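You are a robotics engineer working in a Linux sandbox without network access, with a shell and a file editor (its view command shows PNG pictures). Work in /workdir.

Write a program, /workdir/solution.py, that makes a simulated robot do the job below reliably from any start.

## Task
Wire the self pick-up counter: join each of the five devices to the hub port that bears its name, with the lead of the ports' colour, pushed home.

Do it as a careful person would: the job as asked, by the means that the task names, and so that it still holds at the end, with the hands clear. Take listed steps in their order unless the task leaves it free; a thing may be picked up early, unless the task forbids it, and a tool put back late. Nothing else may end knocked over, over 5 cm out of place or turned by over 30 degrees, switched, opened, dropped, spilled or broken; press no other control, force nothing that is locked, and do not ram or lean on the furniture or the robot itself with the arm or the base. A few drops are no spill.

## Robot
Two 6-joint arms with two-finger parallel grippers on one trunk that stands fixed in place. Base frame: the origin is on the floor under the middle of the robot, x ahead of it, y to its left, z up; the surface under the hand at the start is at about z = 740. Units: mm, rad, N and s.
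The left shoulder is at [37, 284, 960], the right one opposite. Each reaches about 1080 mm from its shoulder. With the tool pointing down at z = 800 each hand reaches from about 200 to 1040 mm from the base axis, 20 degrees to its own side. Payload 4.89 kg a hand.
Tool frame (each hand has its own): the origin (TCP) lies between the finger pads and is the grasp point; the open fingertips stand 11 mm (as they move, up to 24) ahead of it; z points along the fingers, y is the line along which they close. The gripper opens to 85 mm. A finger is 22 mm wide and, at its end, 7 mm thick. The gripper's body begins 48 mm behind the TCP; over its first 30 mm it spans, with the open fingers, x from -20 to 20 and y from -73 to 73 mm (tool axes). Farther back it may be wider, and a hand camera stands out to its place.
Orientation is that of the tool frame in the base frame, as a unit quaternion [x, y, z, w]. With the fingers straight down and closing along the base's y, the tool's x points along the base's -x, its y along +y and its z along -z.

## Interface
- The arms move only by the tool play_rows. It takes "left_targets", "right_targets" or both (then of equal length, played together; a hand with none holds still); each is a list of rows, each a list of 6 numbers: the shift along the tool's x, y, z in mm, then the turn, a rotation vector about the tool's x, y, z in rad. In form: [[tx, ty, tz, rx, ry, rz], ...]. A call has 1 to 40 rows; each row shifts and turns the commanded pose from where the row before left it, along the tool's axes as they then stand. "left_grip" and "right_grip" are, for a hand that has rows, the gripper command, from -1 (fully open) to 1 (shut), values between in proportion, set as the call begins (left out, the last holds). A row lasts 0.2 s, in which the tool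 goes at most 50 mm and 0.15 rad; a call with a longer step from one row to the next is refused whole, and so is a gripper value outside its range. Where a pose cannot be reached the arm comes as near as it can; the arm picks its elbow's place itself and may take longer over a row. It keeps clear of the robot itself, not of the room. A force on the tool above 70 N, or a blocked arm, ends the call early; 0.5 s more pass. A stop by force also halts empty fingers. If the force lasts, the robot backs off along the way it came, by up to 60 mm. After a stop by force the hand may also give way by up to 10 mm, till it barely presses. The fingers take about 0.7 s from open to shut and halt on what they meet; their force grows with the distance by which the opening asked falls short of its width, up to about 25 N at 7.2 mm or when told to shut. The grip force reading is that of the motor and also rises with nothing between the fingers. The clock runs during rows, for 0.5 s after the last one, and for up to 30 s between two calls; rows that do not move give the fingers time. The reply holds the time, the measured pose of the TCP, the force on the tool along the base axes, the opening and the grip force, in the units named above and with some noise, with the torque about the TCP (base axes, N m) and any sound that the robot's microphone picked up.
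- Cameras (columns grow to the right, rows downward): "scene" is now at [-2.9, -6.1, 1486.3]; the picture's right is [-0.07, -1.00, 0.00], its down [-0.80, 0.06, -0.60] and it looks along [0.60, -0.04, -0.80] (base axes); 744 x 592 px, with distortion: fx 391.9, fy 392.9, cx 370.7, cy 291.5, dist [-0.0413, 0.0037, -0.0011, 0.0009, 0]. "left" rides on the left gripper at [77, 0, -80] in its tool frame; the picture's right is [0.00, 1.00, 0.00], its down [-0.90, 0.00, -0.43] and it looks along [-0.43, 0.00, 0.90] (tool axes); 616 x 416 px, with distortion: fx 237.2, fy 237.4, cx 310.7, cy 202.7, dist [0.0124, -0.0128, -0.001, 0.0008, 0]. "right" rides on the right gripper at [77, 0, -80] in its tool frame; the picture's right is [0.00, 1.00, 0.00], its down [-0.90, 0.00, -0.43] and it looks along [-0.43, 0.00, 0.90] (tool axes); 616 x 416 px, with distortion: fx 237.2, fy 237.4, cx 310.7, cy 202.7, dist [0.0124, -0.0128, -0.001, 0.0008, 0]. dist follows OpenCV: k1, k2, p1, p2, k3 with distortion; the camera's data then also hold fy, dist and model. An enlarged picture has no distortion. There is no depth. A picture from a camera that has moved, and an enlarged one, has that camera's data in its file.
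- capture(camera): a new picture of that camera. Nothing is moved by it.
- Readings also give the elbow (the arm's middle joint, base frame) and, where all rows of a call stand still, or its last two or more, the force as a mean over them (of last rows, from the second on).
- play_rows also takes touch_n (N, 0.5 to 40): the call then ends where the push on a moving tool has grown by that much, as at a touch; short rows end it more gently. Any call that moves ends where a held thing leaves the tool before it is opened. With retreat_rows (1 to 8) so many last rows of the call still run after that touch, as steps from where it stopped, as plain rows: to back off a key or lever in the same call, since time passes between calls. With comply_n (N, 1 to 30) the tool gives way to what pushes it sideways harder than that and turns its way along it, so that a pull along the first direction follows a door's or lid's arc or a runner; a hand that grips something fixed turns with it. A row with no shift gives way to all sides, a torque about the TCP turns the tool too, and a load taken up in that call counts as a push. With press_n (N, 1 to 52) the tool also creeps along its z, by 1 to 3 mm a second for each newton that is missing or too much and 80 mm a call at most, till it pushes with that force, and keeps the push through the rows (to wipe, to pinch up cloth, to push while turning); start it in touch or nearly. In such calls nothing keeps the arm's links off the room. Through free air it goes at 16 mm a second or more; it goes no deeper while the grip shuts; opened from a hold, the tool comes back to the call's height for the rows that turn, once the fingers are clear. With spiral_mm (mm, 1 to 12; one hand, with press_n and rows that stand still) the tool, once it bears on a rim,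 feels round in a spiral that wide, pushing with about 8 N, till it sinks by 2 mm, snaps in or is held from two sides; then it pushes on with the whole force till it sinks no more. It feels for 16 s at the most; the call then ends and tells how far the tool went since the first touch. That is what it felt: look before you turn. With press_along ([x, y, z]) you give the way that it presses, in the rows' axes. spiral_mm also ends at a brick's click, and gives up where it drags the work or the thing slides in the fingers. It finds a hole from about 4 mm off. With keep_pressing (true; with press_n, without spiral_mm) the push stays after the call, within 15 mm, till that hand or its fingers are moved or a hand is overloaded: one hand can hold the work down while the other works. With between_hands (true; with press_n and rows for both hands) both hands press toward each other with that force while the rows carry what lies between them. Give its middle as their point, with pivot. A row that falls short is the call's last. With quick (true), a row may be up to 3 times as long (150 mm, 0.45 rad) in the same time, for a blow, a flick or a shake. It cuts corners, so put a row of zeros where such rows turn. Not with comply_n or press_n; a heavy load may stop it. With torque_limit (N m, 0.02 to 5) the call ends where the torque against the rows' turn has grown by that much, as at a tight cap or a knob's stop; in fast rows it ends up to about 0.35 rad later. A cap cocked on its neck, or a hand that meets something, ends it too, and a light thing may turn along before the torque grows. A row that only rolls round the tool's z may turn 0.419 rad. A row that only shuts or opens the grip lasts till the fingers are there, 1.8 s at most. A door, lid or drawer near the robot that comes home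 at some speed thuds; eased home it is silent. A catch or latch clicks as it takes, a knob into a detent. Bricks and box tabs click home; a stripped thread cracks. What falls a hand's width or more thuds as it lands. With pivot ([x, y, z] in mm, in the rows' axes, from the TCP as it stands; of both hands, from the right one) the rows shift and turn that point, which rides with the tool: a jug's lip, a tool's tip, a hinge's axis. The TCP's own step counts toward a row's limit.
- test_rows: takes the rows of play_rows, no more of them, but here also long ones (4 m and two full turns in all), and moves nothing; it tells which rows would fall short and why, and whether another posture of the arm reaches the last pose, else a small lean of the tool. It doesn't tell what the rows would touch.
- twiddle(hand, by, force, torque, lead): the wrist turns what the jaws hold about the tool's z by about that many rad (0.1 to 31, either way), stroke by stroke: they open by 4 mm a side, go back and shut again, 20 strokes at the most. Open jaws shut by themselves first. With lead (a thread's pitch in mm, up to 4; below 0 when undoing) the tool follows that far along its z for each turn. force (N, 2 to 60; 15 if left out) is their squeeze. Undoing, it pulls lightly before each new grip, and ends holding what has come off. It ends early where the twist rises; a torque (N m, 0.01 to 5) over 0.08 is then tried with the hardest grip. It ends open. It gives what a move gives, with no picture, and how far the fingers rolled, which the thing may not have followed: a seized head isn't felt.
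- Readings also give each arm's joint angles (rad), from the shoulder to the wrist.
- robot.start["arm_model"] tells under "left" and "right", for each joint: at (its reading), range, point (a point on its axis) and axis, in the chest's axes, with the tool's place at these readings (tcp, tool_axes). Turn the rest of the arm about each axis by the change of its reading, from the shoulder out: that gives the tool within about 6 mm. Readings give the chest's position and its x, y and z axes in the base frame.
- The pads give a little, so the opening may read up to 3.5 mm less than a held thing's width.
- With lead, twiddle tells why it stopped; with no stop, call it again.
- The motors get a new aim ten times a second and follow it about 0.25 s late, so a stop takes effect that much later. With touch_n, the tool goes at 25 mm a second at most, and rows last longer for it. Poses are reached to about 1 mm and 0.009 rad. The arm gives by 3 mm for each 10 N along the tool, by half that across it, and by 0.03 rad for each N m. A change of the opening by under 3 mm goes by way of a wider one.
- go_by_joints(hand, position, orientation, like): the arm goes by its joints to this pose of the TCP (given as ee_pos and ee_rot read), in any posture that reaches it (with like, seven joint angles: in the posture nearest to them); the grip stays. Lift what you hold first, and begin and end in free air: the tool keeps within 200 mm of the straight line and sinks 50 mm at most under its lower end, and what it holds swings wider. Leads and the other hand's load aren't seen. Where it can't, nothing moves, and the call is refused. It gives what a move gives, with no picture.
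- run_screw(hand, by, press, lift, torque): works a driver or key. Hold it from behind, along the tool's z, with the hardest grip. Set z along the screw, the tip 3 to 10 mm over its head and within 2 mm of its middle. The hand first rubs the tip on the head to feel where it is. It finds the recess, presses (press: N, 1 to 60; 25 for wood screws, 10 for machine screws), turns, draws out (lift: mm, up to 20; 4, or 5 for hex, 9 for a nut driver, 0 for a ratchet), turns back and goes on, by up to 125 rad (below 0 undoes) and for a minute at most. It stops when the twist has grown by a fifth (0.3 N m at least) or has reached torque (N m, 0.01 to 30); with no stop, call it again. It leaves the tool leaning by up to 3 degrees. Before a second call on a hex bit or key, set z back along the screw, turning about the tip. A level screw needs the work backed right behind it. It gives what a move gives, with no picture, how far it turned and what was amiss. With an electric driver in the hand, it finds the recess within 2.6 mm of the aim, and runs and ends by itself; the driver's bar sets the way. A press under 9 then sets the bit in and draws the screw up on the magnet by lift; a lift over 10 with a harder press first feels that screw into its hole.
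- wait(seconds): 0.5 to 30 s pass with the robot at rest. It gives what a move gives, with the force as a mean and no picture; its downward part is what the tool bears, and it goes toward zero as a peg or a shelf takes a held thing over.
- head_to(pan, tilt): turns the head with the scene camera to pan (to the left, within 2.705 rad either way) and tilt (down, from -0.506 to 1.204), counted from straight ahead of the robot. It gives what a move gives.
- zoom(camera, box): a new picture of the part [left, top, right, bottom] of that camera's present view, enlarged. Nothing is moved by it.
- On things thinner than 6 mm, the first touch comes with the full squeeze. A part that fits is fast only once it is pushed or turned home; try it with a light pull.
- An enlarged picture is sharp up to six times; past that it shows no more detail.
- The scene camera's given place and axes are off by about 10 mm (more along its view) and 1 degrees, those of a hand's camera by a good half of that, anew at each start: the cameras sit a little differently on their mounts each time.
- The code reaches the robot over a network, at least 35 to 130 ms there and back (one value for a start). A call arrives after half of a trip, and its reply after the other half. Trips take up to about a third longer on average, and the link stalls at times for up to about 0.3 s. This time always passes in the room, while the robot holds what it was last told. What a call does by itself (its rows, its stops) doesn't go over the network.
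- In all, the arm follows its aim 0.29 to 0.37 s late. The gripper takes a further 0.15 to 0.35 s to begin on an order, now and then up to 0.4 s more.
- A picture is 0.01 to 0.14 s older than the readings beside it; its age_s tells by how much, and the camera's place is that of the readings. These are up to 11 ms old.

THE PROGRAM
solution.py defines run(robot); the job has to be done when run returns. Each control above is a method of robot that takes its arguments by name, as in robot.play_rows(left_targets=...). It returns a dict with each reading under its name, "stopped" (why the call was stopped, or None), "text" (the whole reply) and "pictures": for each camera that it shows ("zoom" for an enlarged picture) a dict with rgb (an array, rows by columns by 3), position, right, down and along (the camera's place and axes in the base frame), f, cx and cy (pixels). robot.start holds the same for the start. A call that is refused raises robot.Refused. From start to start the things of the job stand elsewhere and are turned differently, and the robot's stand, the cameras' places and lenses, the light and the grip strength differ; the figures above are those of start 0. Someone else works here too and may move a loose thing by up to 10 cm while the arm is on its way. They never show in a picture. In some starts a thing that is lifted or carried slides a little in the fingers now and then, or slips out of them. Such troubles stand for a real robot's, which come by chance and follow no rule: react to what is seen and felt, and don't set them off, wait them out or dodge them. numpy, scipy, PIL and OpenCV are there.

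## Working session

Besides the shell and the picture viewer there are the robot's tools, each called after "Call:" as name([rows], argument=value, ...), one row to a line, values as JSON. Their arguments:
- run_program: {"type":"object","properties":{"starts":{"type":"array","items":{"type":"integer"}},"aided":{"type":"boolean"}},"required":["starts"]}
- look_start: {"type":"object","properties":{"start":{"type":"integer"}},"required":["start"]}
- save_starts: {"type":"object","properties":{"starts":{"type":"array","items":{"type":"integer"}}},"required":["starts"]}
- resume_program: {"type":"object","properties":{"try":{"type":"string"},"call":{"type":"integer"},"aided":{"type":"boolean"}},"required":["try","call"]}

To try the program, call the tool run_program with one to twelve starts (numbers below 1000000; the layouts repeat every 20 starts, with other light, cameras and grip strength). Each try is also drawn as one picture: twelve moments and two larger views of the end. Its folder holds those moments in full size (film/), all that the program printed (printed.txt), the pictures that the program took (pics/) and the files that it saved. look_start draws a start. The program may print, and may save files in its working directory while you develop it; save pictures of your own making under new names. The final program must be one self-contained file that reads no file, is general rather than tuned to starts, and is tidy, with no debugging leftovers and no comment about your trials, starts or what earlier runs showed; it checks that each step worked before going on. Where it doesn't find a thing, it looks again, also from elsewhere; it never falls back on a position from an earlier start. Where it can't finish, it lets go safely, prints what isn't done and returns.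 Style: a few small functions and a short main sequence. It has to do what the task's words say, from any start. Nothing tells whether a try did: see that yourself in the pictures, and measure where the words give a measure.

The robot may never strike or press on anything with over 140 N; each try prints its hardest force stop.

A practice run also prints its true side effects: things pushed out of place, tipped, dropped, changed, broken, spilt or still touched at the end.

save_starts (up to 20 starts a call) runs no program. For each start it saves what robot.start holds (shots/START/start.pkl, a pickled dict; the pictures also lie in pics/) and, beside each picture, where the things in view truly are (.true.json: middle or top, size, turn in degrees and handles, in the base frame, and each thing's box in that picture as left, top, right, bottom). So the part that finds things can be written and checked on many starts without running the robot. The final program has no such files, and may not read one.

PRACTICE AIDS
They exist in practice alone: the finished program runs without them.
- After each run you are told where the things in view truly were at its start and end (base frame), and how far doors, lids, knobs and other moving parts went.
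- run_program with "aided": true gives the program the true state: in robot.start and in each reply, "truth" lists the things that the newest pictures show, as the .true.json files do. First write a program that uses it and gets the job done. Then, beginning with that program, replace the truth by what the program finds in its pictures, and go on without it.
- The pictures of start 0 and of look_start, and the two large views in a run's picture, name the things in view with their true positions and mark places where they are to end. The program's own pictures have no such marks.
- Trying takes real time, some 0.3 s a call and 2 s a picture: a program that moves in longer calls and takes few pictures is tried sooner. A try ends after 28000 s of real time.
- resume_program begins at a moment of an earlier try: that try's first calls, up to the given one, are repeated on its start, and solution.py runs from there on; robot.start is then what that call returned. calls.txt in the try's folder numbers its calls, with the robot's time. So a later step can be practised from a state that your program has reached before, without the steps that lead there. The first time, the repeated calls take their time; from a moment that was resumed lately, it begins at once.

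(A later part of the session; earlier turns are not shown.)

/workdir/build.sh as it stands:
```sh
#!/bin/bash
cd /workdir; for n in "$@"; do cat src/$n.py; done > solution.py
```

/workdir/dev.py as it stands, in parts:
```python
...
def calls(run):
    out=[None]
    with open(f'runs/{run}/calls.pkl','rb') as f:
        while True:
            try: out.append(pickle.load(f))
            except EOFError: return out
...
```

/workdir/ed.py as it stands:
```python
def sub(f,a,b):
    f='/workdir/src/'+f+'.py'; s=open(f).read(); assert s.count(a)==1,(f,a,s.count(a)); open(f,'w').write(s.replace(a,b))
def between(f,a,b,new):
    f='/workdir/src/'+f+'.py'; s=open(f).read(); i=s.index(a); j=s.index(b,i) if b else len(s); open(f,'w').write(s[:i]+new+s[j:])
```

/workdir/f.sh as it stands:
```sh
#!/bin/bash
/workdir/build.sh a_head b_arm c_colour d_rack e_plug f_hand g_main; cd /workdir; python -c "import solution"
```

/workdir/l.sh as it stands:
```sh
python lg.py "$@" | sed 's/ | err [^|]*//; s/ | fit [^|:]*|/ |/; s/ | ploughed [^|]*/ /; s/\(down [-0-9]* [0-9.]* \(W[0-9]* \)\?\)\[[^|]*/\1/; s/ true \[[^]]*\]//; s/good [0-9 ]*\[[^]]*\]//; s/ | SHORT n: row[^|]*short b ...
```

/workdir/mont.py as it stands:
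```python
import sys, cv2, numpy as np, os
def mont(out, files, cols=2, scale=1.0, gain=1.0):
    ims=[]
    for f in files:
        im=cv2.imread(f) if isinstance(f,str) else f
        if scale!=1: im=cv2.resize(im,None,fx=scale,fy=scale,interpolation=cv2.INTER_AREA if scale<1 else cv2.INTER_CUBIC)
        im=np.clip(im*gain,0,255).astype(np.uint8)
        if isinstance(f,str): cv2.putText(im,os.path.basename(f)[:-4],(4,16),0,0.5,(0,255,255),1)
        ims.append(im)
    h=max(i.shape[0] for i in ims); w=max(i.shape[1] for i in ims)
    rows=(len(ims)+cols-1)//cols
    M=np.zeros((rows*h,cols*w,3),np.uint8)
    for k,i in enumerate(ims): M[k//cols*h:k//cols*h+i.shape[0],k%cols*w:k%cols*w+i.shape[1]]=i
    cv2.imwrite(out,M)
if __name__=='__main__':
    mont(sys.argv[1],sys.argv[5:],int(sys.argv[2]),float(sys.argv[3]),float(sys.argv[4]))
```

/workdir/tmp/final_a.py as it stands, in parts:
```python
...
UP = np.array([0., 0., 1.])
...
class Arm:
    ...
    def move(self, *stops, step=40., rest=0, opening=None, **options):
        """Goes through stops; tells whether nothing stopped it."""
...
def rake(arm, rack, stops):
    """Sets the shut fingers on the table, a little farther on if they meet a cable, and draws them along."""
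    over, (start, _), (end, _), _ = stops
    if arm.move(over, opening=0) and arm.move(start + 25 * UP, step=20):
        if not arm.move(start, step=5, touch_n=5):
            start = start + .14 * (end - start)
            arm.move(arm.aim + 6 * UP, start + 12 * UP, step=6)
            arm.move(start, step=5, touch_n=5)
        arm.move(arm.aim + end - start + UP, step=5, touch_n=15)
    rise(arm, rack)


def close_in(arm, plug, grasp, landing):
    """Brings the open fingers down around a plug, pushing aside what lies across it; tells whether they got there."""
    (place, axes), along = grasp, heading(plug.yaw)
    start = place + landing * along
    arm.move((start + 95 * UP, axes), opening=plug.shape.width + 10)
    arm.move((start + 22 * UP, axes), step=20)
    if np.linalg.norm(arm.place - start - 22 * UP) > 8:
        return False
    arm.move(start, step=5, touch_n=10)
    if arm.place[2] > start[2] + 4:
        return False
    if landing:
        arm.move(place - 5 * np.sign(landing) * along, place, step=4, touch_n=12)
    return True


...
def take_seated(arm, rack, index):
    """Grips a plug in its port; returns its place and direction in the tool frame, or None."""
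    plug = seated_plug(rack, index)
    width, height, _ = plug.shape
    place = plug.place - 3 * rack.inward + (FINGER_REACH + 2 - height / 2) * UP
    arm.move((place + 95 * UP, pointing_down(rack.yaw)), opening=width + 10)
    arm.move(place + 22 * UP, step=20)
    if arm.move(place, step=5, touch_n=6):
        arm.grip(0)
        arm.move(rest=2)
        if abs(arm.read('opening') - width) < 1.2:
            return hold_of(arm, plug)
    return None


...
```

```bash
cd /workdir && python - <<'EOF'
from ed import *
sub('f_hand','arm.move(start + 25 * UP, step=20)','arm.move(start + 25 * UP, step=10)')
sub('f_hand','arm.move((start + 22 * UP, axes), step=20)','arm.move((start + 22 * UP, axes), step=10)')
sub('f_hand','arm.move(place + 22 * UP, step=20)','arm.move(place + 22 * UP, step=10)')
EOF
./f.sh; md5sum solution.py; wc -l solution.py; cp solution.py tmp/final_b.py; awk 'length>120' solution.py; python -m pyflakes solution.py 2>&1 | head; grep -n "log(\|pickle\|open(" solution.py; diff tmp/final_a.py solution.py
```

```text
24492b3e3da27cf9e6526ae82b9bb6af  solution.py
1029 solution.py
python3.13: No module named pyflakes
218:# Each colour against the table top, as log(red / green) and log(blue / green).
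230:    ratio = np.log((rgb + 4) / (table + 4))
239:    ratio = np.log((rgb + 4) / (table + 4))
707c707
<     if arm.move(over, opening=0) and arm.move(start + 25 * UP, step=20):
---
>     if arm.move(over, opening=0) and arm.move(start + 25 * UP, step=10):
721c721
<     arm.move((start + 22 * UP, axes), step=20)
---
>     arm.move((start + 22 * UP, axes), step=10)
743,745c743,744
<         if lies_on_side(arm, plug):
<             return offset, direction
<         held = Plug(plug.colour, np.r_[arm.place + arm.axes @ offset, plug.pose[3:5], 0])
---
>         roll = np.pi / 2 * lies_on_side(arm, plug)
>         held = Plug(plug.colour, np.r_[arm.place + arm.axes @ offset, plug.pose[3:5], roll])
757a757,762
> def levelled(hold, yaw):
>     """The tool's axes at which the held plug lies level and points towards yaw."""
>     _, direction = hold
>     return pointing_down(yaw, np.arctan2(direction[2], -direction[0]))
> 
> 
763,767c768,773
< def put_down(arm, rack, point, axes):
<     """Lowers the held plug onto the table."""
<     place, axes = pose_on_table(rack, point + 5 * UP, axes, arm.read('opening') + 10, 3)
<     arm.move(arm.aim + 30 * UP, (place + 70 * UP, axes), step=25)
<     arm.move(place + 15 * UP, step=20)
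---
> def put_down(arm, rack):
>     """Lowers the held plug onto the table in front of the rack."""
>     point = rack.point(105, np.clip(rack.locate(arm.place)[1], -380, 300), 5)
>     place, axes = pose_on_table(rack, point, pointing_down(rack.yaw), arm.read('opening') + 10)
>     arm.move(arm.aim + 30 * UP, (place + 70 * UP, axes), step=20)
>     arm.move(place + 20 * UP, step=10)
771,780c777,797
< def lay_flat(arm, rack, tries):
<     """Rolls a plug that is held by its top and bottom, and puts it down pointing at the rack."""
<     for roll, shift in product((1.05 * (-1) ** tries, -1.05 * (-1) ** tries), (0, 90, -90)):
<         point = rack.point(125, np.clip(rack.locate(arm.place)[1] + shift, -250, 250), 0)
<         axes = pointing_down(rack.yaw) @ turn([1, 0, 0], roll)
<         above = point + 130 * UP, pointing_down(rack.yaw)
<         if arm.reaches(arm.aim + 50 * UP, above, (point + 90 * UP, axes), point + 30 * UP):
<             arm.move(arm.aim + 50 * UP, above, step=20)
<             return put_down(arm, rack, point, axes)
<     return put_down(arm, rack, arm.place * [1, 1, 0] + rack.table_z * UP, arm.aim_axes)
---
> def roll_over(arm, helper, rack, plug, hold):
>     """For a plug that is held by its top and bottom: the other hand takes its tip and rolls it by a quarter, while
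>     this one opens and shuts again. The hands meet in a V, since a wrist that lies level may lock."""
>     yaw, pitch = rack.yaw + helper.side * np.pi / 2, .75
>     middle = rack.point(150, np.clip(rack.locate(plug.place)[1], -80, 80), 170)
>     axes, facing = levelled(hold, yaw) @ turn([0, 1, 0], -pitch), pointing_down(yaw, pitch - np.pi / 2)
>     tip, near, away = (middle - (BLOCK / 2 + FINGER_REACH + gap) * facing[:, 2] for gap in (1.5, 24, 80))
>     over = middle, pointing_down(rack.yaw)
>     if not arm.move(arm.aim + 50 * UP, over, (middle - axes @ hold[0], axes), step=20):
>         return
>     if helper.move((away, facing), step=25, opening=24) and helper.move(near, step=12, rest=1):
>         helper.move(tip, step=4, touch_n=3)
>         helper.grip(0)
>         if helper.read('opening') > 1:
>             arm.grip(plug.shape.width + 12)
>             helper.move((helper.aim, facing @ turn(UP, helper.side * np.pi / 2)), rest=1)
>             arm.grip(0)
>         helper.grip(24)
>         helper.move(away, step=12)
>     park(helper)
>     arm.move(over)
794,796c811,812
<     offset, direction = hold
<     axes = pointing_down(rack.yaw, np.arctan2(direction[2], -direction[0]))
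<     home = seated_plug(rack, index).place - axes @ offset
---
>     axes = levelled(hold, rack.yaw)
>     home = seated_plug(rack, index).place - axes @ hold[0]
816c832
<     arm.move(place + 22 * UP, step=20)
---
>     arm.move(place + 22 * UP, step=10)
832c848,849
< def shows_plugged(picture, rack, index):
---
> def is_empty(views, rack, index):
>     """Whether a port is in view and has no plug of its colour."""
836,838c853,855
<     if not picture.shows(points).all():
<         return False
<     return lead_maps(picture.sample(points), table_colour(picture, rack.point(130, along, 0)))[colour].mean() > .5
---
>     shares = [lead_maps(picture.sample(points), table_colour(picture, rack.point(130, along, 0)))[colour].mean()
>               for picture, _ in views if picture.shows(points).all()]
>     return max(shares, default=1) <= .5
852c869
<     """Returns the ports that still hold their plugs, the loose plugs, and the leads that lie under another."""
---
>     """Returns the ports that still hold their plugs, the loose plugs, and the crossings of leads."""
854c871
<     seated = {index for index in seated if any(shows_plugged(picture, rack, index) for picture, _ in views)}
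---
>     seated = {index for index in seated if not is_empty(views, rack, index)}
861,862c878
<     crossings = {pair for picture, middle in views for pair in spot_crossings(picture, rack, middle)}
<     return seated, plugs, {lower for upper, lower in crossings if upper in colours and upper not in LEFT_LEADS}
---
>     return seated, plugs, {pair for picture, middle in views for pair in spot_crossings(picture, rack, middle)}
874c890
< def choose_plug(rack, plugs, covered, tries):
---
> def choose_plug(rack, plugs, crossings, tries):
876a893,895
>     covered = {lower for upper, lower in crossings if upper not in LEFT_LEADS}
>     on_top = {upper for upper, lower in crossings if lower in LEFT_LEADS} - {lower for _, lower in crossings}
> 
879c898
<         order = 2 + min(lane, 220 - lane / 10) / 100 + 2 * (plug.colour in covered)
---
>         order = -1 if plug.colour in on_top else 2 + min(lane, 220 - lane / 10) / 100 + 2 * (plug.colour in covered)
907c926
<     if arm.move(*stops, step=20) and plug_in(arm, rack, plug, hold, index):
---
>     if not lies_on_side(arm, plug) and arm.move(*stops, step=20) and plug_in(arm, rack, plug, hold, index):
910,911c929
<         along = np.clip(rack.locate(arm.place)[1], -380, 300)
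<         put_down(arm, rack, rack.point(105, along, 0), pointing_down(rack.yaw))
---
>         put_down(arm, rack)
924,925c942,943
<             lay_flat(arm, rack, tries)
<         elif hold:
---
>             roll_over(arm, next(other for other in arms if other is not arm), rack, plug, hold)
>         if hold:
961c979
<     failed, hung, stalled = [], [], 0
---
>     failed, hung, crossings, stalled = [], [], set(), 0
969c987,988
<         seated, plugs, covered = survey(arms, rack, seated, (0, 45, -45)[stalled % 3])
---
>         seated, plugs, seen = survey(arms, rack, seated, (0, 45, -45)[stalled % 3])
>         crossings = {pair for pair in crossings | seen if not any(PORTS[index][0] in pair for index in seated)}
973c992
<         plug = choose_plug(rack, wanted, covered, tries)
---
>         plug = choose_plug(rack, wanted, crossings, tries)
```

Call:
run_program(starts=[230,231,232,233,234,235,236,237,238,239])

```text
start 230: the program ran to its end; ended at 799 s after 505 calls; force stops 1, the hardest at 100 N; side effects: none; picture: runs/054_start230/film.png
truly, at the start (base frame, mm): red lead middle [400.0, 19.0, 743.0]; red plug middle [396.0, 271.0, 746.0], turned 1.0 degrees; red plug middle [405.0, -233.0, 746.0], turned -179.0 degrees; purple lead middle [348.0, -133.0, 742.0]; purple plug middle [370.0, 98.0, 745.0], turned -5.0 degrees; purple plug middle [327.0, -363.0, 745.0], turned 175.0 degrees; yellow lead middle [419.0, -96.0, 743.0]; yellow plug middle [429.0, 147.0, 746.0], turned -3.0 degrees; yellow plug middle [408.0, -339.0, 746.0], turned 178.0 degrees; green lead middle [263.0, -38.0, 742.0]; green plug middle [267.0, 227.0, 745.0], turned -1.0 degrees; green plug middle [259.0, -301.0, 745.0], turned 179.0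 degrees; white lead middle [251.0, 42.0, 742.0]; white plug middle [258.0, 302.0, 745.0], turned -1.0 degrees; white plug middle [246.0, -218.0, 745.0], turned 179.0 degrees; battery middle [361.0, -517.0, 767.0], turned -90.0 degrees
truly, at the end (base frame, mm): red lead middle [339.0, 173.0, 754.0]; red plug middle [462.0, 265.0, 775.0], turned -90.0 degrees; red plug middle [462.0, 63.0, 774.0], turned -90.0 degrees; purple lead middle [343.0, -143.0, 757.0]; purple plug middle [461.0, -69.0, 775.0], turned -90.0 degrees; purple plug middle [461.0, -192.0, 775.0], turned -90.0 degrees; yellow lead middle [337.0, 98.0, 756.0]; yellow plug middle [464.0, 160.0, 775.0], turned -90.0 degrees; yellow plug middle [464.0, 19.0, 775.0], turned -90.0 degrees; green lead middle [346.0, -228.0, 753.0]; green plug middle [464.0, -366.0, 775.0], turned -90.0 degrees; green plug middle [464.0, -113.0, 775.0], turned 91.0 degrees; white lead middle [340.0, -152.0, 756.0]; white plug middle [460.0, -25.0, 775.0], turned -90.0 degrees; white plug middle [460.0, -281.0, 775.0], turned -90.0 degrees; battery middle [361.0, -621.0, 767.0], turned -90.0 degrees
All five leads are plugged in.

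start 231: the program ran to its end; ended at 551 s after 294 calls; force stops 0; side effects: none; picture: runs/054_start231/film.png
truly, at the start (base frame, mm): red lead middle [453.0, 56.0, 743.0]; red plug middle [422.0, 306.0, 746.0], turned 7.0 degrees; red plug middle [486.0, -194.0, 746.0], turned -173.0 degrees; purple lead middle [419.0, -132.0, 742.0]; purple plug middle [407.0, 100.0, 745.0], turned 3.0 degrees; purple plug middle [433.0, -363.0, 745.0], turned -177.0 degrees; yellow lead middle [346.0, -20.0, 744.0]; yellow plug middle [328.0, 219.0, 746.0], turned -11.0 degrees; yellow plug middle [375.0, -257.0, 746.0], turned 177.0 degrees; green lead middle [357.0, -73.0, 742.0]; green plug middle [401.0, 187.0, 745.0], turned -10.0 degrees; green plug middle [313.0, -332.0, 745.0], turned 171.0 degrees; white lead middle [281.0, 4.0, 742.0]; white plug middle [274.0, 264.0, 745.0], turned 2.0 degrees; white plug middle [289.0, -257.0, 745.0], turned -178.0 degrees; battery middle [411.0, -517.0, 767.0], turned -90.0 degrees
truly, at the end (base frame, mm): red lead middle [388.0, 174.0, 754.0]; red plug middle [511.0, 265.0, 774.0], turned -90.0 degrees; red plug middle [512.0, 63.0, 775.0], turned -90.0 degrees; purple lead middle [396.0, -145.0, 756.0]; purple plug middle [511.0, -69.0, 775.0], turned -90.0 degrees; purple plug middle [511.0, -192.0, 774.0], turned -90.0 degrees; yellow lead middle [386.0, 89.0, 757.0]; yellow plug middle [513.0, 160.0, 774.0], turned -91.0 degrees; yellow plug middle [513.0, 19.0, 776.0], turned -90.0 degrees; green lead middle [387.0, -243.0, 756.0]; green plug middle [514.0, -113.0, 775.0], turned -90.0 degrees; green plug middle [514.0, -366.0, 775.0], turned -90.0 degrees; white lead middle [388.0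, -156.0, 756.0]; white plug middle [510.0, -25.0, 775.0], turned -90.0 degrees; white plug middle [510.0, -281.0, 775.0], turned -90.0 degrees; battery middle [411.0, -621.0, 767.0], turned -90.0 degrees
All five leads are plugged in.

start 232: the program ran to its end; ended at 598 s after 309 calls; force stops 0; side effects: none; picture: runs/054_start232/film.png
truly, at the start (base frame, mm): red lead middle [482.0, 113.0, 743.0]; red plug middle [473.0, 365.0, 746.0], turned 2.0 degrees; red plug middle [491.0, -138.0, 746.0], turned -178.0 degrees; purple lead middle [460.0, 43.0, 742.0]; purple plug middle [461.0, 274.0, 745.0], turned 0.0 degrees; purple plug middle [460.0, -189.0, 745.0], turned 180.0 degrees; yellow lead middle [414.0, 138.0, 743.0]; yellow plug middle [428.0, 381.0, 746.0], turned -3.0 degrees; yellow plug middle [399.0, -106.0, 746.0], turned 177.0 degrees; green lead middle [350.0, -3.0, 744.0]; green plug middle [368.0, 257.0, 746.0], turned -18.0 degrees; green plug middle [365.0, -262.0, 745.0], turned 179.0 degrees; white lead middle [343.0, 107.0, 744.0]; white plug middle [370.0, 365.0, 745.0], turned -2.0 degrees; white plug middle [357.0, -147.0, 747.0], turned -168.0 degrees; battery middle [461.0, -417.0, 767.0], turned -90.0 degrees
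truly, at the end (base frame, mm): red lead middle [438.0, 266.0, 754.0]; red plug middle [562.0, 365.0, 775.0], turned -90.0 degrees; red plug middle [562.0, 163.0, 775.0], turned -90.0 degrees; purple lead middle [445.0, -43.0, 756.0]; purple plug middle [562.0, 31.0, 775.0], turned -90.0 degrees; purple plug middle [561.0, -92.0, 775.0], turned -90.0 degrees; yellow lead middle [437.0, 182.0, 756.0]; yellow plug middle [564.0, 260.0, 775.0], turned -90.0 degrees; yellow plug middle [563.0, 119.0, 775.0], turned -90.0 degrees; green lead middle [438.0, -122.0, 757.0]; green plug middle [564.0, -13.0, 775.0], turned -89.0 degrees; green plug middle [564.0, -266.0, 775.0], turned -90.0 degrees; white lead middle [441.0, -73.0, 757.0]; white plug middle [560.0, 75.0, 775.0], turned -90.0 degrees; white plug middle [560.0, -181.0, 775.0], turned -90.0 degrees; battery middle [461.0, -573.0, 767.0], turned -90.0 degrees
All five leads are plugged in.

start 233: the program ran to its end; ended at 501 s after 273 calls; force stops 0; side effects: none; picture: runs/054_start233/film.png
truly, at the start (base frame, mm): red lead middle [554.0, 47.0, 743.0]; red plug middle [541.0, 298.0, 746.0], turned 3.0 degrees; red plug middle [561.0, -205.0, 746.0], turned 179.0 degrees; purple lead middle [557.0, -129.0, 742.0]; purple plug middle [527.0, 101.0, 745.0], turned 8.0 degrees; purple plug middle [589.0, -358.0, 745.0], turned -172.0 degrees; yellow lead middle [479.0, -24.0, 743.0]; yellow plug middle [495.0, 217.0, 746.0], turned 1.0 degrees; yellow plug middle [460.0, -267.0, 746.0], turned 176.0 degrees; green lead middle [513.0, -137.0, 743.0]; green plug middle [484.0, 126.0, 746.0], turned 10.0 degrees; green plug middle [538.0, -400.0, 745.0], turned -174.0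 degrees; white lead middle [411.0, 50.0, 742.0]; white plug middle [415.0, 310.0, 745.0], turned -1.0 degrees; white plug middle [409.0, -210.0, 745.0], turned 179.0 degrees; battery middle [511.0, -467.0, 767.0], turned -90.0 degrees
truly, at the end (base frame, mm): red lead middle [488.0, 221.0, 754.0]; red plug middle [612.0, 315.0, 775.0], turned -90.0 degrees; red plug middle [612.0, 113.0, 775.0], turned -90.0 degrees; purple lead middle [509.0, -122.0, 758.0]; purple plug middle [612.0, -19.0, 775.0], turned -90.0 degrees; purple plug middle [611.0, -142.0, 776.0], turned -89.0 degrees; yellow lead middle [487.0, 147.0, 756.0]; yellow plug middle [613.0, 210.0, 775.0], turned -90.0 degrees; yellow plug middle [613.0, 69.0, 775.0], turned -90.0 degrees; green lead middle [517.0, -145.0, 753.0]; green plug middle [614.0, -63.0, 775.0], turned -90.0 degrees; green plug middle [614.0, -316.0, 775.0], turned -90.0 degrees; white lead middle [489.0, -99.0, 755.0]; white plug middle [610.0, 25.0, 775.0], turned -90.0 degrees; white plug middle [610.0, -231.0, 776.0], turned -91.0 degrees; tag barrel middle [421.0, -623.0, 772.0], turned -90.0 degrees
All five leads are plugged in.

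start 234: the program ran to its end; ended at 573 s after 303 calls; force stops 0; side effects: none; picture: runs/054_start234/film.png
truly, at the start (base frame, mm): red lead middle [516.0, 143.0, 743.0]; red plug middle [537.0, 394.0, 746.0], turned -5.0 degrees; red plug middle [496.0, -108.0, 746.0], turned 175.0 degrees; purple lead middle [473.0, 21.0, 743.0]; purple plug middle [451.0, 252.0, 747.0], turned 5.0 degrees; purple plug middle [499.0, -209.0, 745.0], turned -174.0 degrees; yellow lead middle [438.0, 215.0, 743.0]; yellow plug middle [476.0, 455.0, 746.0], turned -9.0 degrees; yellow plug middle [403.0, -26.0, 746.0], turned 177.0 degrees; green lead middle [380.0, 63.0, 742.0]; green plug middle [397.0, 325.0, 745.0], turned -3.0 degrees; green plug middle [361.0, -198.0, 745.0], turned 178.0 degrees; white lead middle [358.0, 102.0, 743.0]; white plug middle [321.0, 359.0, 745.0], turned 10.0 degrees; white plug middle [419.0, -150.0, 745.0], turned -167.0 degrees; battery middle [461.0, -367.0, 767.0], turned -90.0 degrees
truly, at the end (base frame, mm): red lead middle [438.0, 320.0, 755.0]; red plug middle [562.0, 415.0, 775.0], turned -90.0 degrees; red plug middle [562.0, 213.0, 775.0], turned -90.0 degrees; purple lead middle [445.0, 7.0, 756.0]; purple plug middle [562.0, 81.0, 775.0], turned -90.0 degrees; purple plug middle [561.0, -42.0, 775.0], turned -90.0 degrees; yellow lead middle [437.0, 241.0, 755.0]; yellow plug middle [564.0, 310.0, 775.0], turned -90.0 degrees; yellow plug middle [563.0, 169.0, 775.0], turned -90.0 degrees; green lead middle [436.0, -93.0, 756.0]; green plug middle [564.0, 37.0, 775.0], turned -90.0 degrees; green plug middle [564.0, -216.0, 775.0], turned -90.0 degrees; white lead middle [439.0, -8.0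, 756.0]; white plug middle [560.0, 125.0, 775.0], turned -90.0 degrees; white plug middle [560.0, -131.0, 775.0], turned -90.0 degrees; battery middle [461.0, -523.0, 767.0], turned -90.0 degrees
All five leads are plugged in.

start 235: the program ran to its end; ended at 497 s after 271 calls; force stops 0; side effects: none; picture: runs/054_start235/film.png
truly, at the start (base frame, mm): red lead middle [456.0, 149.0, 743.0]; red plug middle [437.0, 400.0, 746.0], turned 5.0 degrees; red plug middle [478.0, -102.0, 746.0], turned -175.0 degrees; purple lead middle [417.0, -34.0, 742.0]; purple plug middle [394.0, 197.0, 745.0], turned 6.0 degrees; purple plug middle [442.0, -263.0, 745.0], turned -174.0 degrees; yellow lead middle [352.0, 161.0, 743.0]; yellow plug middle [329.0, 403.0, 746.0], turned 5.0 degrees; yellow plug middle [373.0, -82.0, 746.0], turned -175.0 degrees; green lead middle [440.0, 70.0, 742.0]; green plug middle [418.0, 334.0, 745.0], turned 5.0 degrees; green plug middle [461.0, -192.0, 745.0], turned -175.0 degrees; white lead middle [274.0, 123.0, 742.0]; white plug middle [268.0, -137.0, 745.0], turned 179.0 degrees
truly, at the end (base frame, mm): red lead middle [388.0, 323.0, 755.0]; red plug middle [512.0, 415.0, 775.0], turned -90.0 degrees; red plug middle [512.0, 213.0, 775.0], turned -90.0 degrees; purple lead middle [393.0, 17.0, 757.0]; purple plug middle [512.0, 81.0, 775.0], turned -90.0 degrees; purple plug middle [512.0, -42.0, 775.0], turned -90.0 degrees; yellow lead middle [386.0, 240.0, 756.0]; yellow plug middle [514.0, 310.0, 775.0], turned -90.0 degrees; yellow plug middle [513.0, 169.0, 775.0], turned -90.0 degrees; green lead middle [387.0, -89.0, 754.0]; green plug middle [514.0, 37.0, 775.0], turned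 -90.0 degrees; green plug middle [514.0, -216.0, 775.0], turned -90.0 degrees; white lead middle [388.0, -5.0, 757.0]; white plug middle [510.0, 125.0, 774.0], turned -90.0 degrees; white plug middle [510.0, -131.0, 775.0], turned -90.0 degrees; battery middle [411.0, -523.0, 767.0], turned -90.0 degrees
All five leads are plugged in.

start 236: the program ran to its end; ended at 590 s after 323 calls; force stops 0; side effects: none; picture: runs/054_start236/film.png
truly, at the start (base frame, mm): red lead middle [374.0, 109.0, 743.0]; red plug middle [349.0, 359.0, 746.0], turned 6.0 degrees; red plug middle [399.0, -142.0, 746.0], turned -174.0 degrees; purple lead middle [417.0, -89.0, 742.0]; purple plug middle [435.0, 142.0, 745.0], turned -4.0 degrees; purple plug middle [399.0, -319.0, 745.0], turned 176.0 degrees; yellow lead middle [337.0, -29.0, 744.0]; yellow plug middle [344.0, 210.0, 746.0], turned -5.0 degrees; yellow plug middle [309.0, -261.0, 746.0], turned 154.0 degrees; green lead middle [312.0, -115.0, 742.0]; green plug middle [363.0, 143.0, 745.0], turned -10.0 degrees; green plug middle [251.0, -371.0, 745.0], turned 165.0 degrees; white lead middle [238.0, 52.0, 742.0]; white plug middle [248.0, 312.0, 745.0], turned -2.0 degrees; white plug middle [229.0, -208.0, 745.0], turned 178.0 degrees
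truly, at the end (base frame, mm): red lead middle [338.0, 221.0, 755.0]; red plug middle [462.0, 315.0, 775.0], turned -90.0 degrees; red plug middle [462.0, 113.0, 775.0], turned -90.0 degrees; purple lead middle [350.0, -114.0, 758.0]; purple plug middle [462.0, -19.0, 775.0], turned -90.0 degrees; purple plug middle [462.0, -142.0, 775.0], turned -90.0 degrees; yellow lead middle [336.0, 143.0, 756.0]; yellow plug middle [464.0, 210.0, 775.0], turned -90.0 degrees; yellow plug middle [463.0, 69.0, 775.0], turned -90.0 degrees; green lead middle [337.0, -195.0, 754.0]; green plug middle [464.0, -63.0, 775.0], turned -89.0 degrees; green plug middle [464.0, -316.0, 775.0], turned -89.0 degrees; white lead middle [338.0, -97.0, 756.0]; white plug middle [460.0, 25.0, 775.0], turned -90.0 degrees; white plug middle [460.0, -231.0, 775.0], turned -90.0 degrees; battery middle [361.0, -623.0, 767.0], turned -90.0 degrees
All five leads are plugged in.

start 237: the program ran to its end; ended at 511 s after 271 calls; force stops 0; side effects: none; picture: runs/054_start237/film.png
truly, at the start (base frame, mm): red lead middle [501.0, -19.0, 743.0]; red plug middle [480.0, 232.0, 746.0], turned 12.0 degrees; red plug middle [516.0, -271.0, 746.0], turned -176.0 degrees; purple lead middle [427.0, -141.0, 742.0]; purple plug middle [437.0, 91.0, 745.0], turned -2.0 degrees; purple plug middle [417.0, -372.0, 745.0], turned 178.0 degrees; yellow lead middle [458.0, -11.0, 743.0]; yellow plug middle [433.0, 231.0, 746.0], turned 6.0 degrees; yellow plug middle [481.0, -254.0, 747.0], turned -173.0 degrees; green lead middle [477.0, -184.0, 742.0]; green plug middle [469.0, 78.0, 745.0], turned 3.0 degrees; green plug middle [478.0, -446.0, 745.0], turned 179.0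 degrees; white lead middle [342.0, -31.0, 742.0]; white plug middle [338.0, 229.0, 745.0], turned 1.0 degrees; white plug middle [348.0, -292.0, 745.0], turned -179.0 degrees; battery middle [461.0, -517.0, 767.0], turned -90.0 degrees
truly, at the end (base frame, mm): red lead middle [438.0, 168.0, 755.0]; red plug middle [562.0, 265.0, 775.0], turned -90.0 degrees; red plug middle [562.0, 63.0, 775.0], turned -90.0 degrees; purple lead middle [444.0, -136.0, 757.0]; purple plug middle [562.0, -69.0, 775.0], turned -90.0 degrees; purple plug middle [562.0, -192.0, 775.0], turned -90.0 degrees; yellow lead middle [436.0, 89.0, 757.0]; yellow plug middle [563.0, 160.0, 775.0], turned -90.0 degrees; yellow plug middle [563.0, 19.0, 775.0], turned -90.0 degrees; green lead middle [437.0, -240.0, 754.0]; green plug middle [564.0, -113.0, 775.0], turned -90.0 degrees; green plug middle [564.0, -366.0, 775.0], turned -90.0 degrees; white lead middle [438.0, -155.0, 757.0]; white plug middle [560.0, -25.0, 775.0], turned -90.0 degrees; white plug middle [560.0, -281.0, 775.0], turned -90.0 degrees; battery middle [461.0, -621.0, 767.0], turned -90.0 degrees
All five leads are plugged in.

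start 238: the program ran to its end; ended at 525 s after 292 calls; force stops 0; side effects: none; picture: runs/054_start238/film.png
truly, at the start (base frame, mm): red lead middle [608.0, 121.0, 743.0]; red plug middle [628.0, 370.0, 746.0], turned -6.0 degrees; red plug middle [592.0, -128.0, 746.0], turned 179.0 degrees; purple lead middle [608.0, 8.0, 742.0]; purple plug middle [642.0, 234.0, 745.0], turned -2.0 degrees; purple plug middle [548.0, -212.0, 745.0], turned 170.0 degrees; yellow lead middle [516.0, 148.0, 743.0]; yellow plug middle [515.0, 392.0, 746.0], turned 0.0 degrees; yellow plug middle [514.0, -95.0, 746.0], turned 180.0 degrees; green lead middle [503.0, -75.0, 742.0]; green plug middle [497.0, 190.0, 745.0], turned 1.0 degrees; green plug middle [507.0, -338.0, 745.0], turned -179.0 degrees; white lead middle [424.0, 81.0, 742.0]; white plug middle [417.0, 341.0, 745.0], turned 2.0 degrees; white plug middle [433.0, -179.0, 745.0], turned -178.0 degrees; battery middle [561.0, -417.0, 767.0], turned -90.0 degrees
truly, at the end (base frame, mm): red lead middle [539.0, 265.0, 755.0]; red plug middle [662.0, 365.0, 775.0], turned -90.0 degrees; red plug middle [662.0, 163.0, 775.0], turned -90.0 degrees; purple lead middle [543.0, -31.0, 758.0]; purple plug middle [661.0, 31.0, 775.0], turned -90.0 degrees; purple plug middle [661.0, -92.0, 775.0], turned -90.0 degrees; yellow lead middle [537.0, 186.0, 756.0]; yellow plug middle [664.0, 260.0, 775.0], turned -90.0 degrees; yellow plug middle [663.0, 119.0, 775.0], turned -90.0 degrees; green lead middle [537.0, -143.0, 754.0]; green plug middle [664.0, -13.0, 775.0], turned -90.0 degrees; green plug middle [664.0, -266.0, 775.0], turned -90.0 degrees; white lead middle [539.0,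 -49.0, 756.0]; white plug middle [660.0, 75.0, 775.0], turned -90.0 degrees; white plug middle [660.0, -181.0, 775.0], turned -90.0 degrees; tag barrel middle [471.0, -573.0, 772.0], turned -90.0 degrees
All five leads are plugged in.

start 239: the program ran to its end; ended at 501 s after 270 calls; force stops 0; side effects: none; picture: runs/054_start239/film.png
truly, at the start (base frame, mm): red lead middle [441.0, 156.0, 743.0]; red plug middle [404.0, 405.0, 746.0], turned 8.0 degrees; red plug middle [476.0, -94.0, 746.0], turned -172.0 degrees; purple lead middle [381.0, -25.0, 742.0]; purple plug middle [396.0, 206.0, 745.0], turned -5.0 degrees; purple plug middle [363.0, -255.0, 745.0], turned 175.0 degrees; yellow lead middle [433.0, 55.0, 743.0]; yellow plug middle [401.0, 296.0, 746.0], turned 11.0 degrees; yellow plug middle [452.0, -189.0, 746.0], turned -173.0 degrees; green lead middle [331.0, -81.0, 742.0]; green plug middle [311.0, 182.0, 745.0], turned 4.0 degrees; green plug middle [351.0, -345.0, 745.0], turned -173.0 degrees; white lead middle [275.0, 140.0, 742.0]; white plug middle [278.0, 400.0, 745.0], turned -1.0 degrees; white plug middle [274.0, -120.0, 745.0], turned 179.0 degrees; battery middle [411.0, -417.0, 767.0], turned -90.0 degrees
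truly, at the end (base frame, mm): red lead middle [388.0, 264.0, 755.0]; red plug middle [512.0, 365.0, 775.0], turned -90.0 degrees; red plug middle [512.0, 163.0, 775.0], turned -90.0 degrees; purple lead middle [396.0, -36.0, 756.0]; purple plug middle [512.0, 31.0, 775.0], turned -90.0 degrees; purple plug middle [511.0, -92.0, 775.0], turned -90.0 degrees; yellow lead middle [386.0, 188.0, 757.0]; yellow plug middle [513.0, 260.0, 775.0], turned -90.0 degrees; yellow plug middle [514.0, 119.0, 775.0], turned -90.0 degrees; green lead middle [387.0, -142.0, 756.0]; green plug middle [514.0, -13.0, 775.0], turned -90.0 degrees; green plug middle [514.0, -266.0, 775.0], turned -90.0 degrees; white lead middle [387.0, -53.0, 757.0]; white plug middle [510.0, 75.0, 775.0], turned -90.0 degrees; white plug middle [510.0, -181.0, 775.0], turned -90.0 degrees; battery middle [411.0, -573.0, 767.0], turned -90.0 degrees
All five leads are plugged in.
```

```bash
cd /workdir; head -5 runs/054_start230/calls.txt | cut -c1-250; grep -n -i "stop\|limit" runs/054_start230/calls.txt | cut -c1-220 | head -30; ls runs/054_start230/pics | wc -l; ls runs/054_start230/pics | head -8; sh l.sh 030_start110; cat fin.py | head -40
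```

```text
1 3.7 s play_rows
2 6.5 s play_rows
3 6.6 s zoom
4 11.1 s play_rows
5 11.2 s zoom
190
000_left.json
000_left.png
000_right.json
000_right.png
000_scene.json
000_scene.png
004_zoom.json
004_zoom.png

030_start110 [29]y [53] yellow [69. 131.] t0 (3, '') | down -6 3.4 | slid -11.2 | grip 15.2 | rejected [74]yP [98]r [122]rP [146] green [217. -274.] t0 (9, '') | down 0 0 | slid -0.4 | grip 11.3 SHORT 5.0 mm and 0.105 rad) [175]gD [200]g [223] purple [150. -339.] t0 (7, '') SHORT 5.0 mm and 0.035 rad) | down 2 0.3 | slid 1.2 | grip 17.3 | push [0.2 -0.1 0.4] SNAP [249] purple [144. -69.] t0 (5, '') | down 0 0 | grip 9.9 | ONSIDE [272]pP [296]w [322]w GAPS [-1.2, -0.8, -1.6, -1.2, -1.6, 0.4, -0.4, 0.4, 0.4, 0.0]
from t13 import *
ims=[]
for pat in sys.argv[1:]:
  for d in sorted(glob.glob(f'runs/{pat}*')):
    run=d.split('/')[1]; rack,S=surveys(run); S=[s for s in S if rack.locate(s[1][0].place)[0]>120]
    im=mosaic(rack,S[-1][1],1.6); cv2.putText(im,run,(4,im.shape[0]-6),0,.5,(0,255,255),1); ims.append(im)
mont('tmp/a.png',ims,3,1.0)
```

View /workdir/runs/054_start230/film.png

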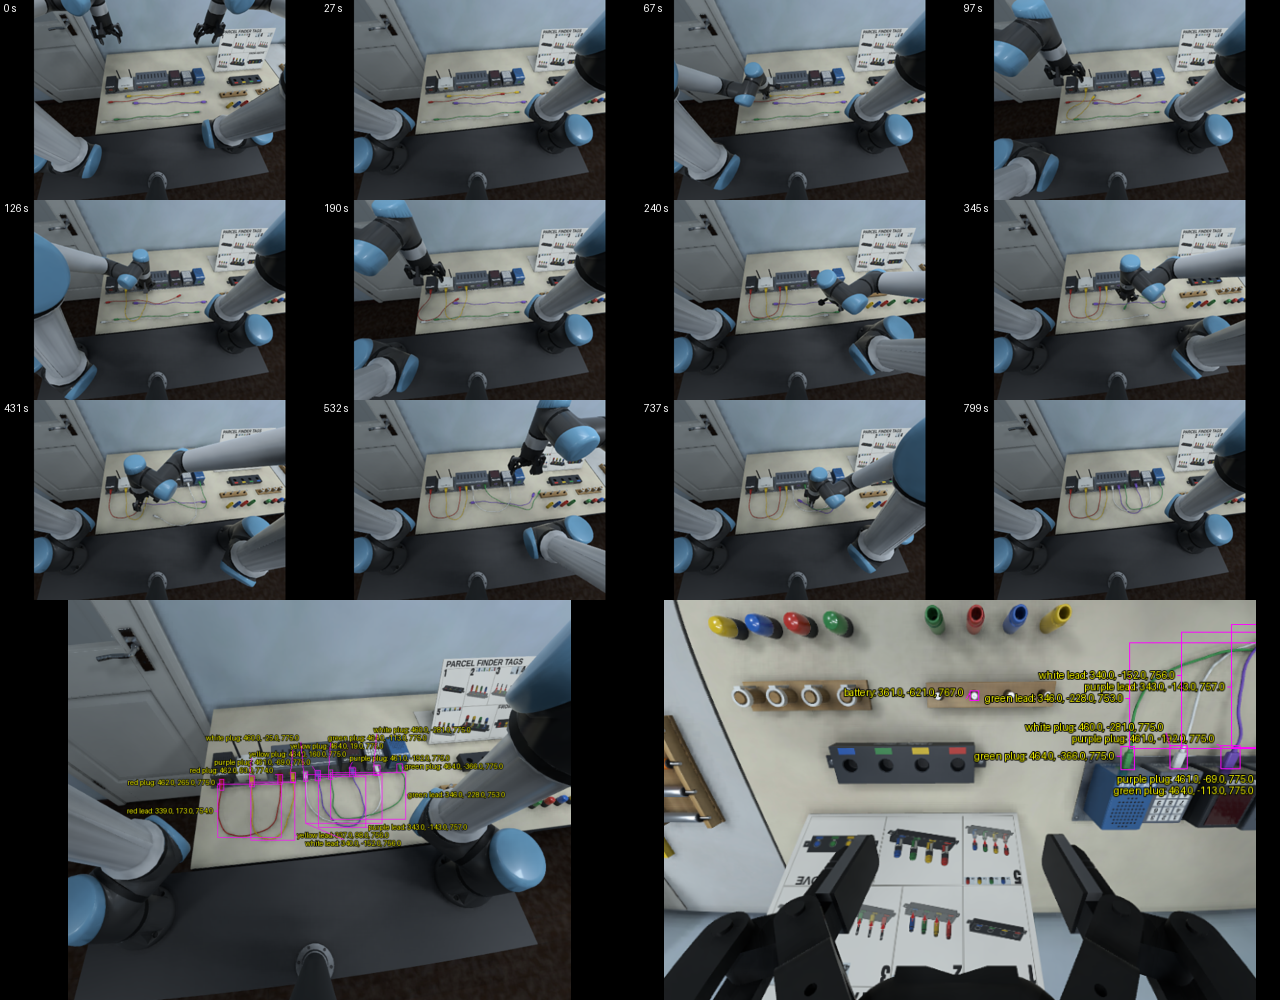

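```bash
cd /workdir && ls runs/054_start230/pics | grep png | tr '\n' ' '; cat runs/054_start230/pics/004_zoom.json | head -c 600; echo; python - <<'EOF'
L=[l.split() for l in open('runs/054_start230/calls.txt')]
t0=0; out=[]
for l in L:
    n,t,name=int(l[0]),float(l[1]),l[3]
    if n>=120: out.append({'play_rows':'%.1f'%(t-t0),'zoom':f'Z{n}','test_rows':'t'}.get(name,name))
    t0=t
print(' '.join(out))
EOF
```

```text
000_left.png 000_right.png 000_scene.png 004_zoom.png 006_zoom.png 009_zoom.png 011_zoom.png 014_zoom.png 016_zoom.png 020_zoom.png 023_zoom.png 025_zoom.png 028_zoom.png 030_zoom.png 034_zoom.png 037_zoom.png 042_zoom.png 044_zoom.png 052_zoom.png 065_zoom.png 067_zoom.png 072_zoom.png 074_zoom.png 084_zoom.png 094_zoom.png 096_zoom.png 101_zoom.png 103_zoom.png 111_zoom.png 122_zoom.png 124_zoom.png 129_zoom.png 131_zoom.png 140_zoom.png 149_zoom.png 152_zoom.png 158_zoom.png 160_zoom.png 170_zoom.png 182_zoom.png 184_zoom.png 188_zoom.png 190_zoom.png 198_zoom.png 210_zoom.png 212_zoom.png 216_zoom.png 218_zoom.png 226_zoom.png 235_zoom.png 237_zoom.png 242_zoom.png 245_zoom.png 253_zoom.png 263_zoom.png 265_zoom.png 269_zoom.png 272_zoom.png 279_zoom.png 288_zoom.png 290_zoom.png 295_zoom.png 297_zoom.png 306_zoom.png 314_zoom.png 316_zoom.png 339_zoom.png 341_zoom.png 346_zoom.png 348_zoom.png 368_zoom.png 370_zoom.png 374_zoom.png 376_zoom.png 384_zoom.png 393_zoom.png 395_zoom.png 475_zoom.png 478_zoom.png 482_zoom.png 484_zoom.png 491_zoom.png 500_zoom.png 502_zoom.png 506_zoom.png 508_zoom.png 521_zoom.png 523_zoom.png 527_zoom.png 529_zoom.png 537_zoom.png 546_zoom.png 548_zoom.png 550_zoom.png 552_zoom.png {"position": [-13.1, -9.0, 1475.8], "right": [-0.1226, -0.9925, 0.0], "down": [-0.8643, 0.1068, -0.4915], "along": [0.4878, -0.0603, -0.8709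], "f": 480.3, "cx": 371.0, "cy": 283.8, "age_s": 0.039}
1.3 1.5 3.7 Z123 3.1 Z125 4.0 t t t 3.9 Z131 1.7 Z133 t t t 2.0 2.3 1.7 1.3 1.5 Z142 8.7 1.1 1.7 1.7 1.9 1.3 1.3 1.7 3.3 Z152 3.5 Z154 3.7 t 2.1 Z158 1.7 Z160 t 2.0 2.3 1.6 1.5 1.5 Z167 8.7 8.7 5.2 1.1 1.5 5.6 1.2 1.5 3.3 Z177 3.8 Z179 3.9 t 5.5 Z183 1.7 Z185 t 2.0 2.3 1.7 1.5 1.4 Z192 5.5 1.7 1.7 5.4 1.3 1.4 3.3 Z200 3.7 Z202 3.9 t t 3.8 Z207 1.7 Z209 t t 1.6 2.3 1.7 1.2 1.5 Z217 8.7 1.1 1.3 1.5 4.4 1.2 1.5 3.1 Z226 3.7 Z228 4.0 t 2.9 Z232 1.7 Z234 t 2.0 2.3 1.7 1.5 1.5 Z241 3.5 1.7 1.7 4.0 1.3 1.5 3.5 Z249 3.7 Z251 3.9 t t 2.9 Z256 1.9 Z258 t t 2.3 2.3 1.7 1.5 1.8 Z266 2.9 3.9 1.9 1.5 1.3 1.7 3.3 Z274 3.5 Z276 3.7 3.9 t t t t t t t t t t t t t t t t t t 4.0 Z298 2.9 Z300 4.1 3.3 4.6 Z304 3.7 Z306 3.9 t 2.3 2.2 1.7 1.3 1.1 2.9 8.7 8.6 6.9 1.1 1.7 5.3 1.3 1.5 3.3 Z324 3.7 Z326 4.0 t 2.9 Z330 1.7 Z332 t 2.2 2.3 1.7 2.5 1.3 1.4 Z340 3.2 1.6 1.5 5.4 1.3 1.5 3.3 Z348 3.8 Z350 4.0 t t 3.1 t t t t t t t t t t t t t t t t t t t t t t t t t t t t t t t t t t t t t t t t t t t t t t t t t t t t t t t t t t t t t t t t t t t t t t t t t t 3.4 Z430 3.5 Z432 3.7 t 2.9 Z436 1.7 Z438 t 1.6 2.3 1.7 1.2 1.5 Z445 7.9 1.1 1.5 4.7 1.5 1.5 3.1 Z453 3.7 Z455 4.0 t 3.2 Z459 1.7 Z461 t 2.5 2.3 1.7 3.7 5.6 3.1 1.1 2.2 1.6 4.1 Z473 3.6 Z475 3.9 t 2.7 Z479 1.7 Z481 t 2.0 2.3 1.7 2.3 1.3 1.4 Z489 2.7 1.7 1.5 4.5 1.2 1.5 3.5 Z497 3.7 Z499 2.3 Z501 2.1 Z503 3.7 3.3
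```

```bash
cd /workdir && cat > cz.py <<'EOF'
# cz.py run cols scale from to : montage of a clean run's zooms between two calls
import sys,glob,cv2
from mont import mont
run=sys.argv[1]
Z=[int(l.split()[0]) for l in open(f'runs/{run}/calls.txt') if l.split()[3]=='zoom']
P=sorted(glob.glob(f'runs/{run}/pics/*_zoom.png')); assert len(Z)==len(P),(len(Z),len(P))
ims=[]
for z,p in zip(Z,P):
    if int(sys.argv[4])<=z<=int(sys.argv[5]):
        im=cv2.imread(p); cv2.putText(im,str(z),(4,40),0,1.4,(0,255,255),3); ims.append(im)
mont('tmp/a.png',ims,int(sys.argv[2]),float(sys.argv[3]),1.2)
EOF
python cz.py 054_start230 5 .55 150 306 && cp tmp/a.png tmp/b.png && python cz.py 054_start230 5 .55 320 500 && echo OK
```

```text
OK
```

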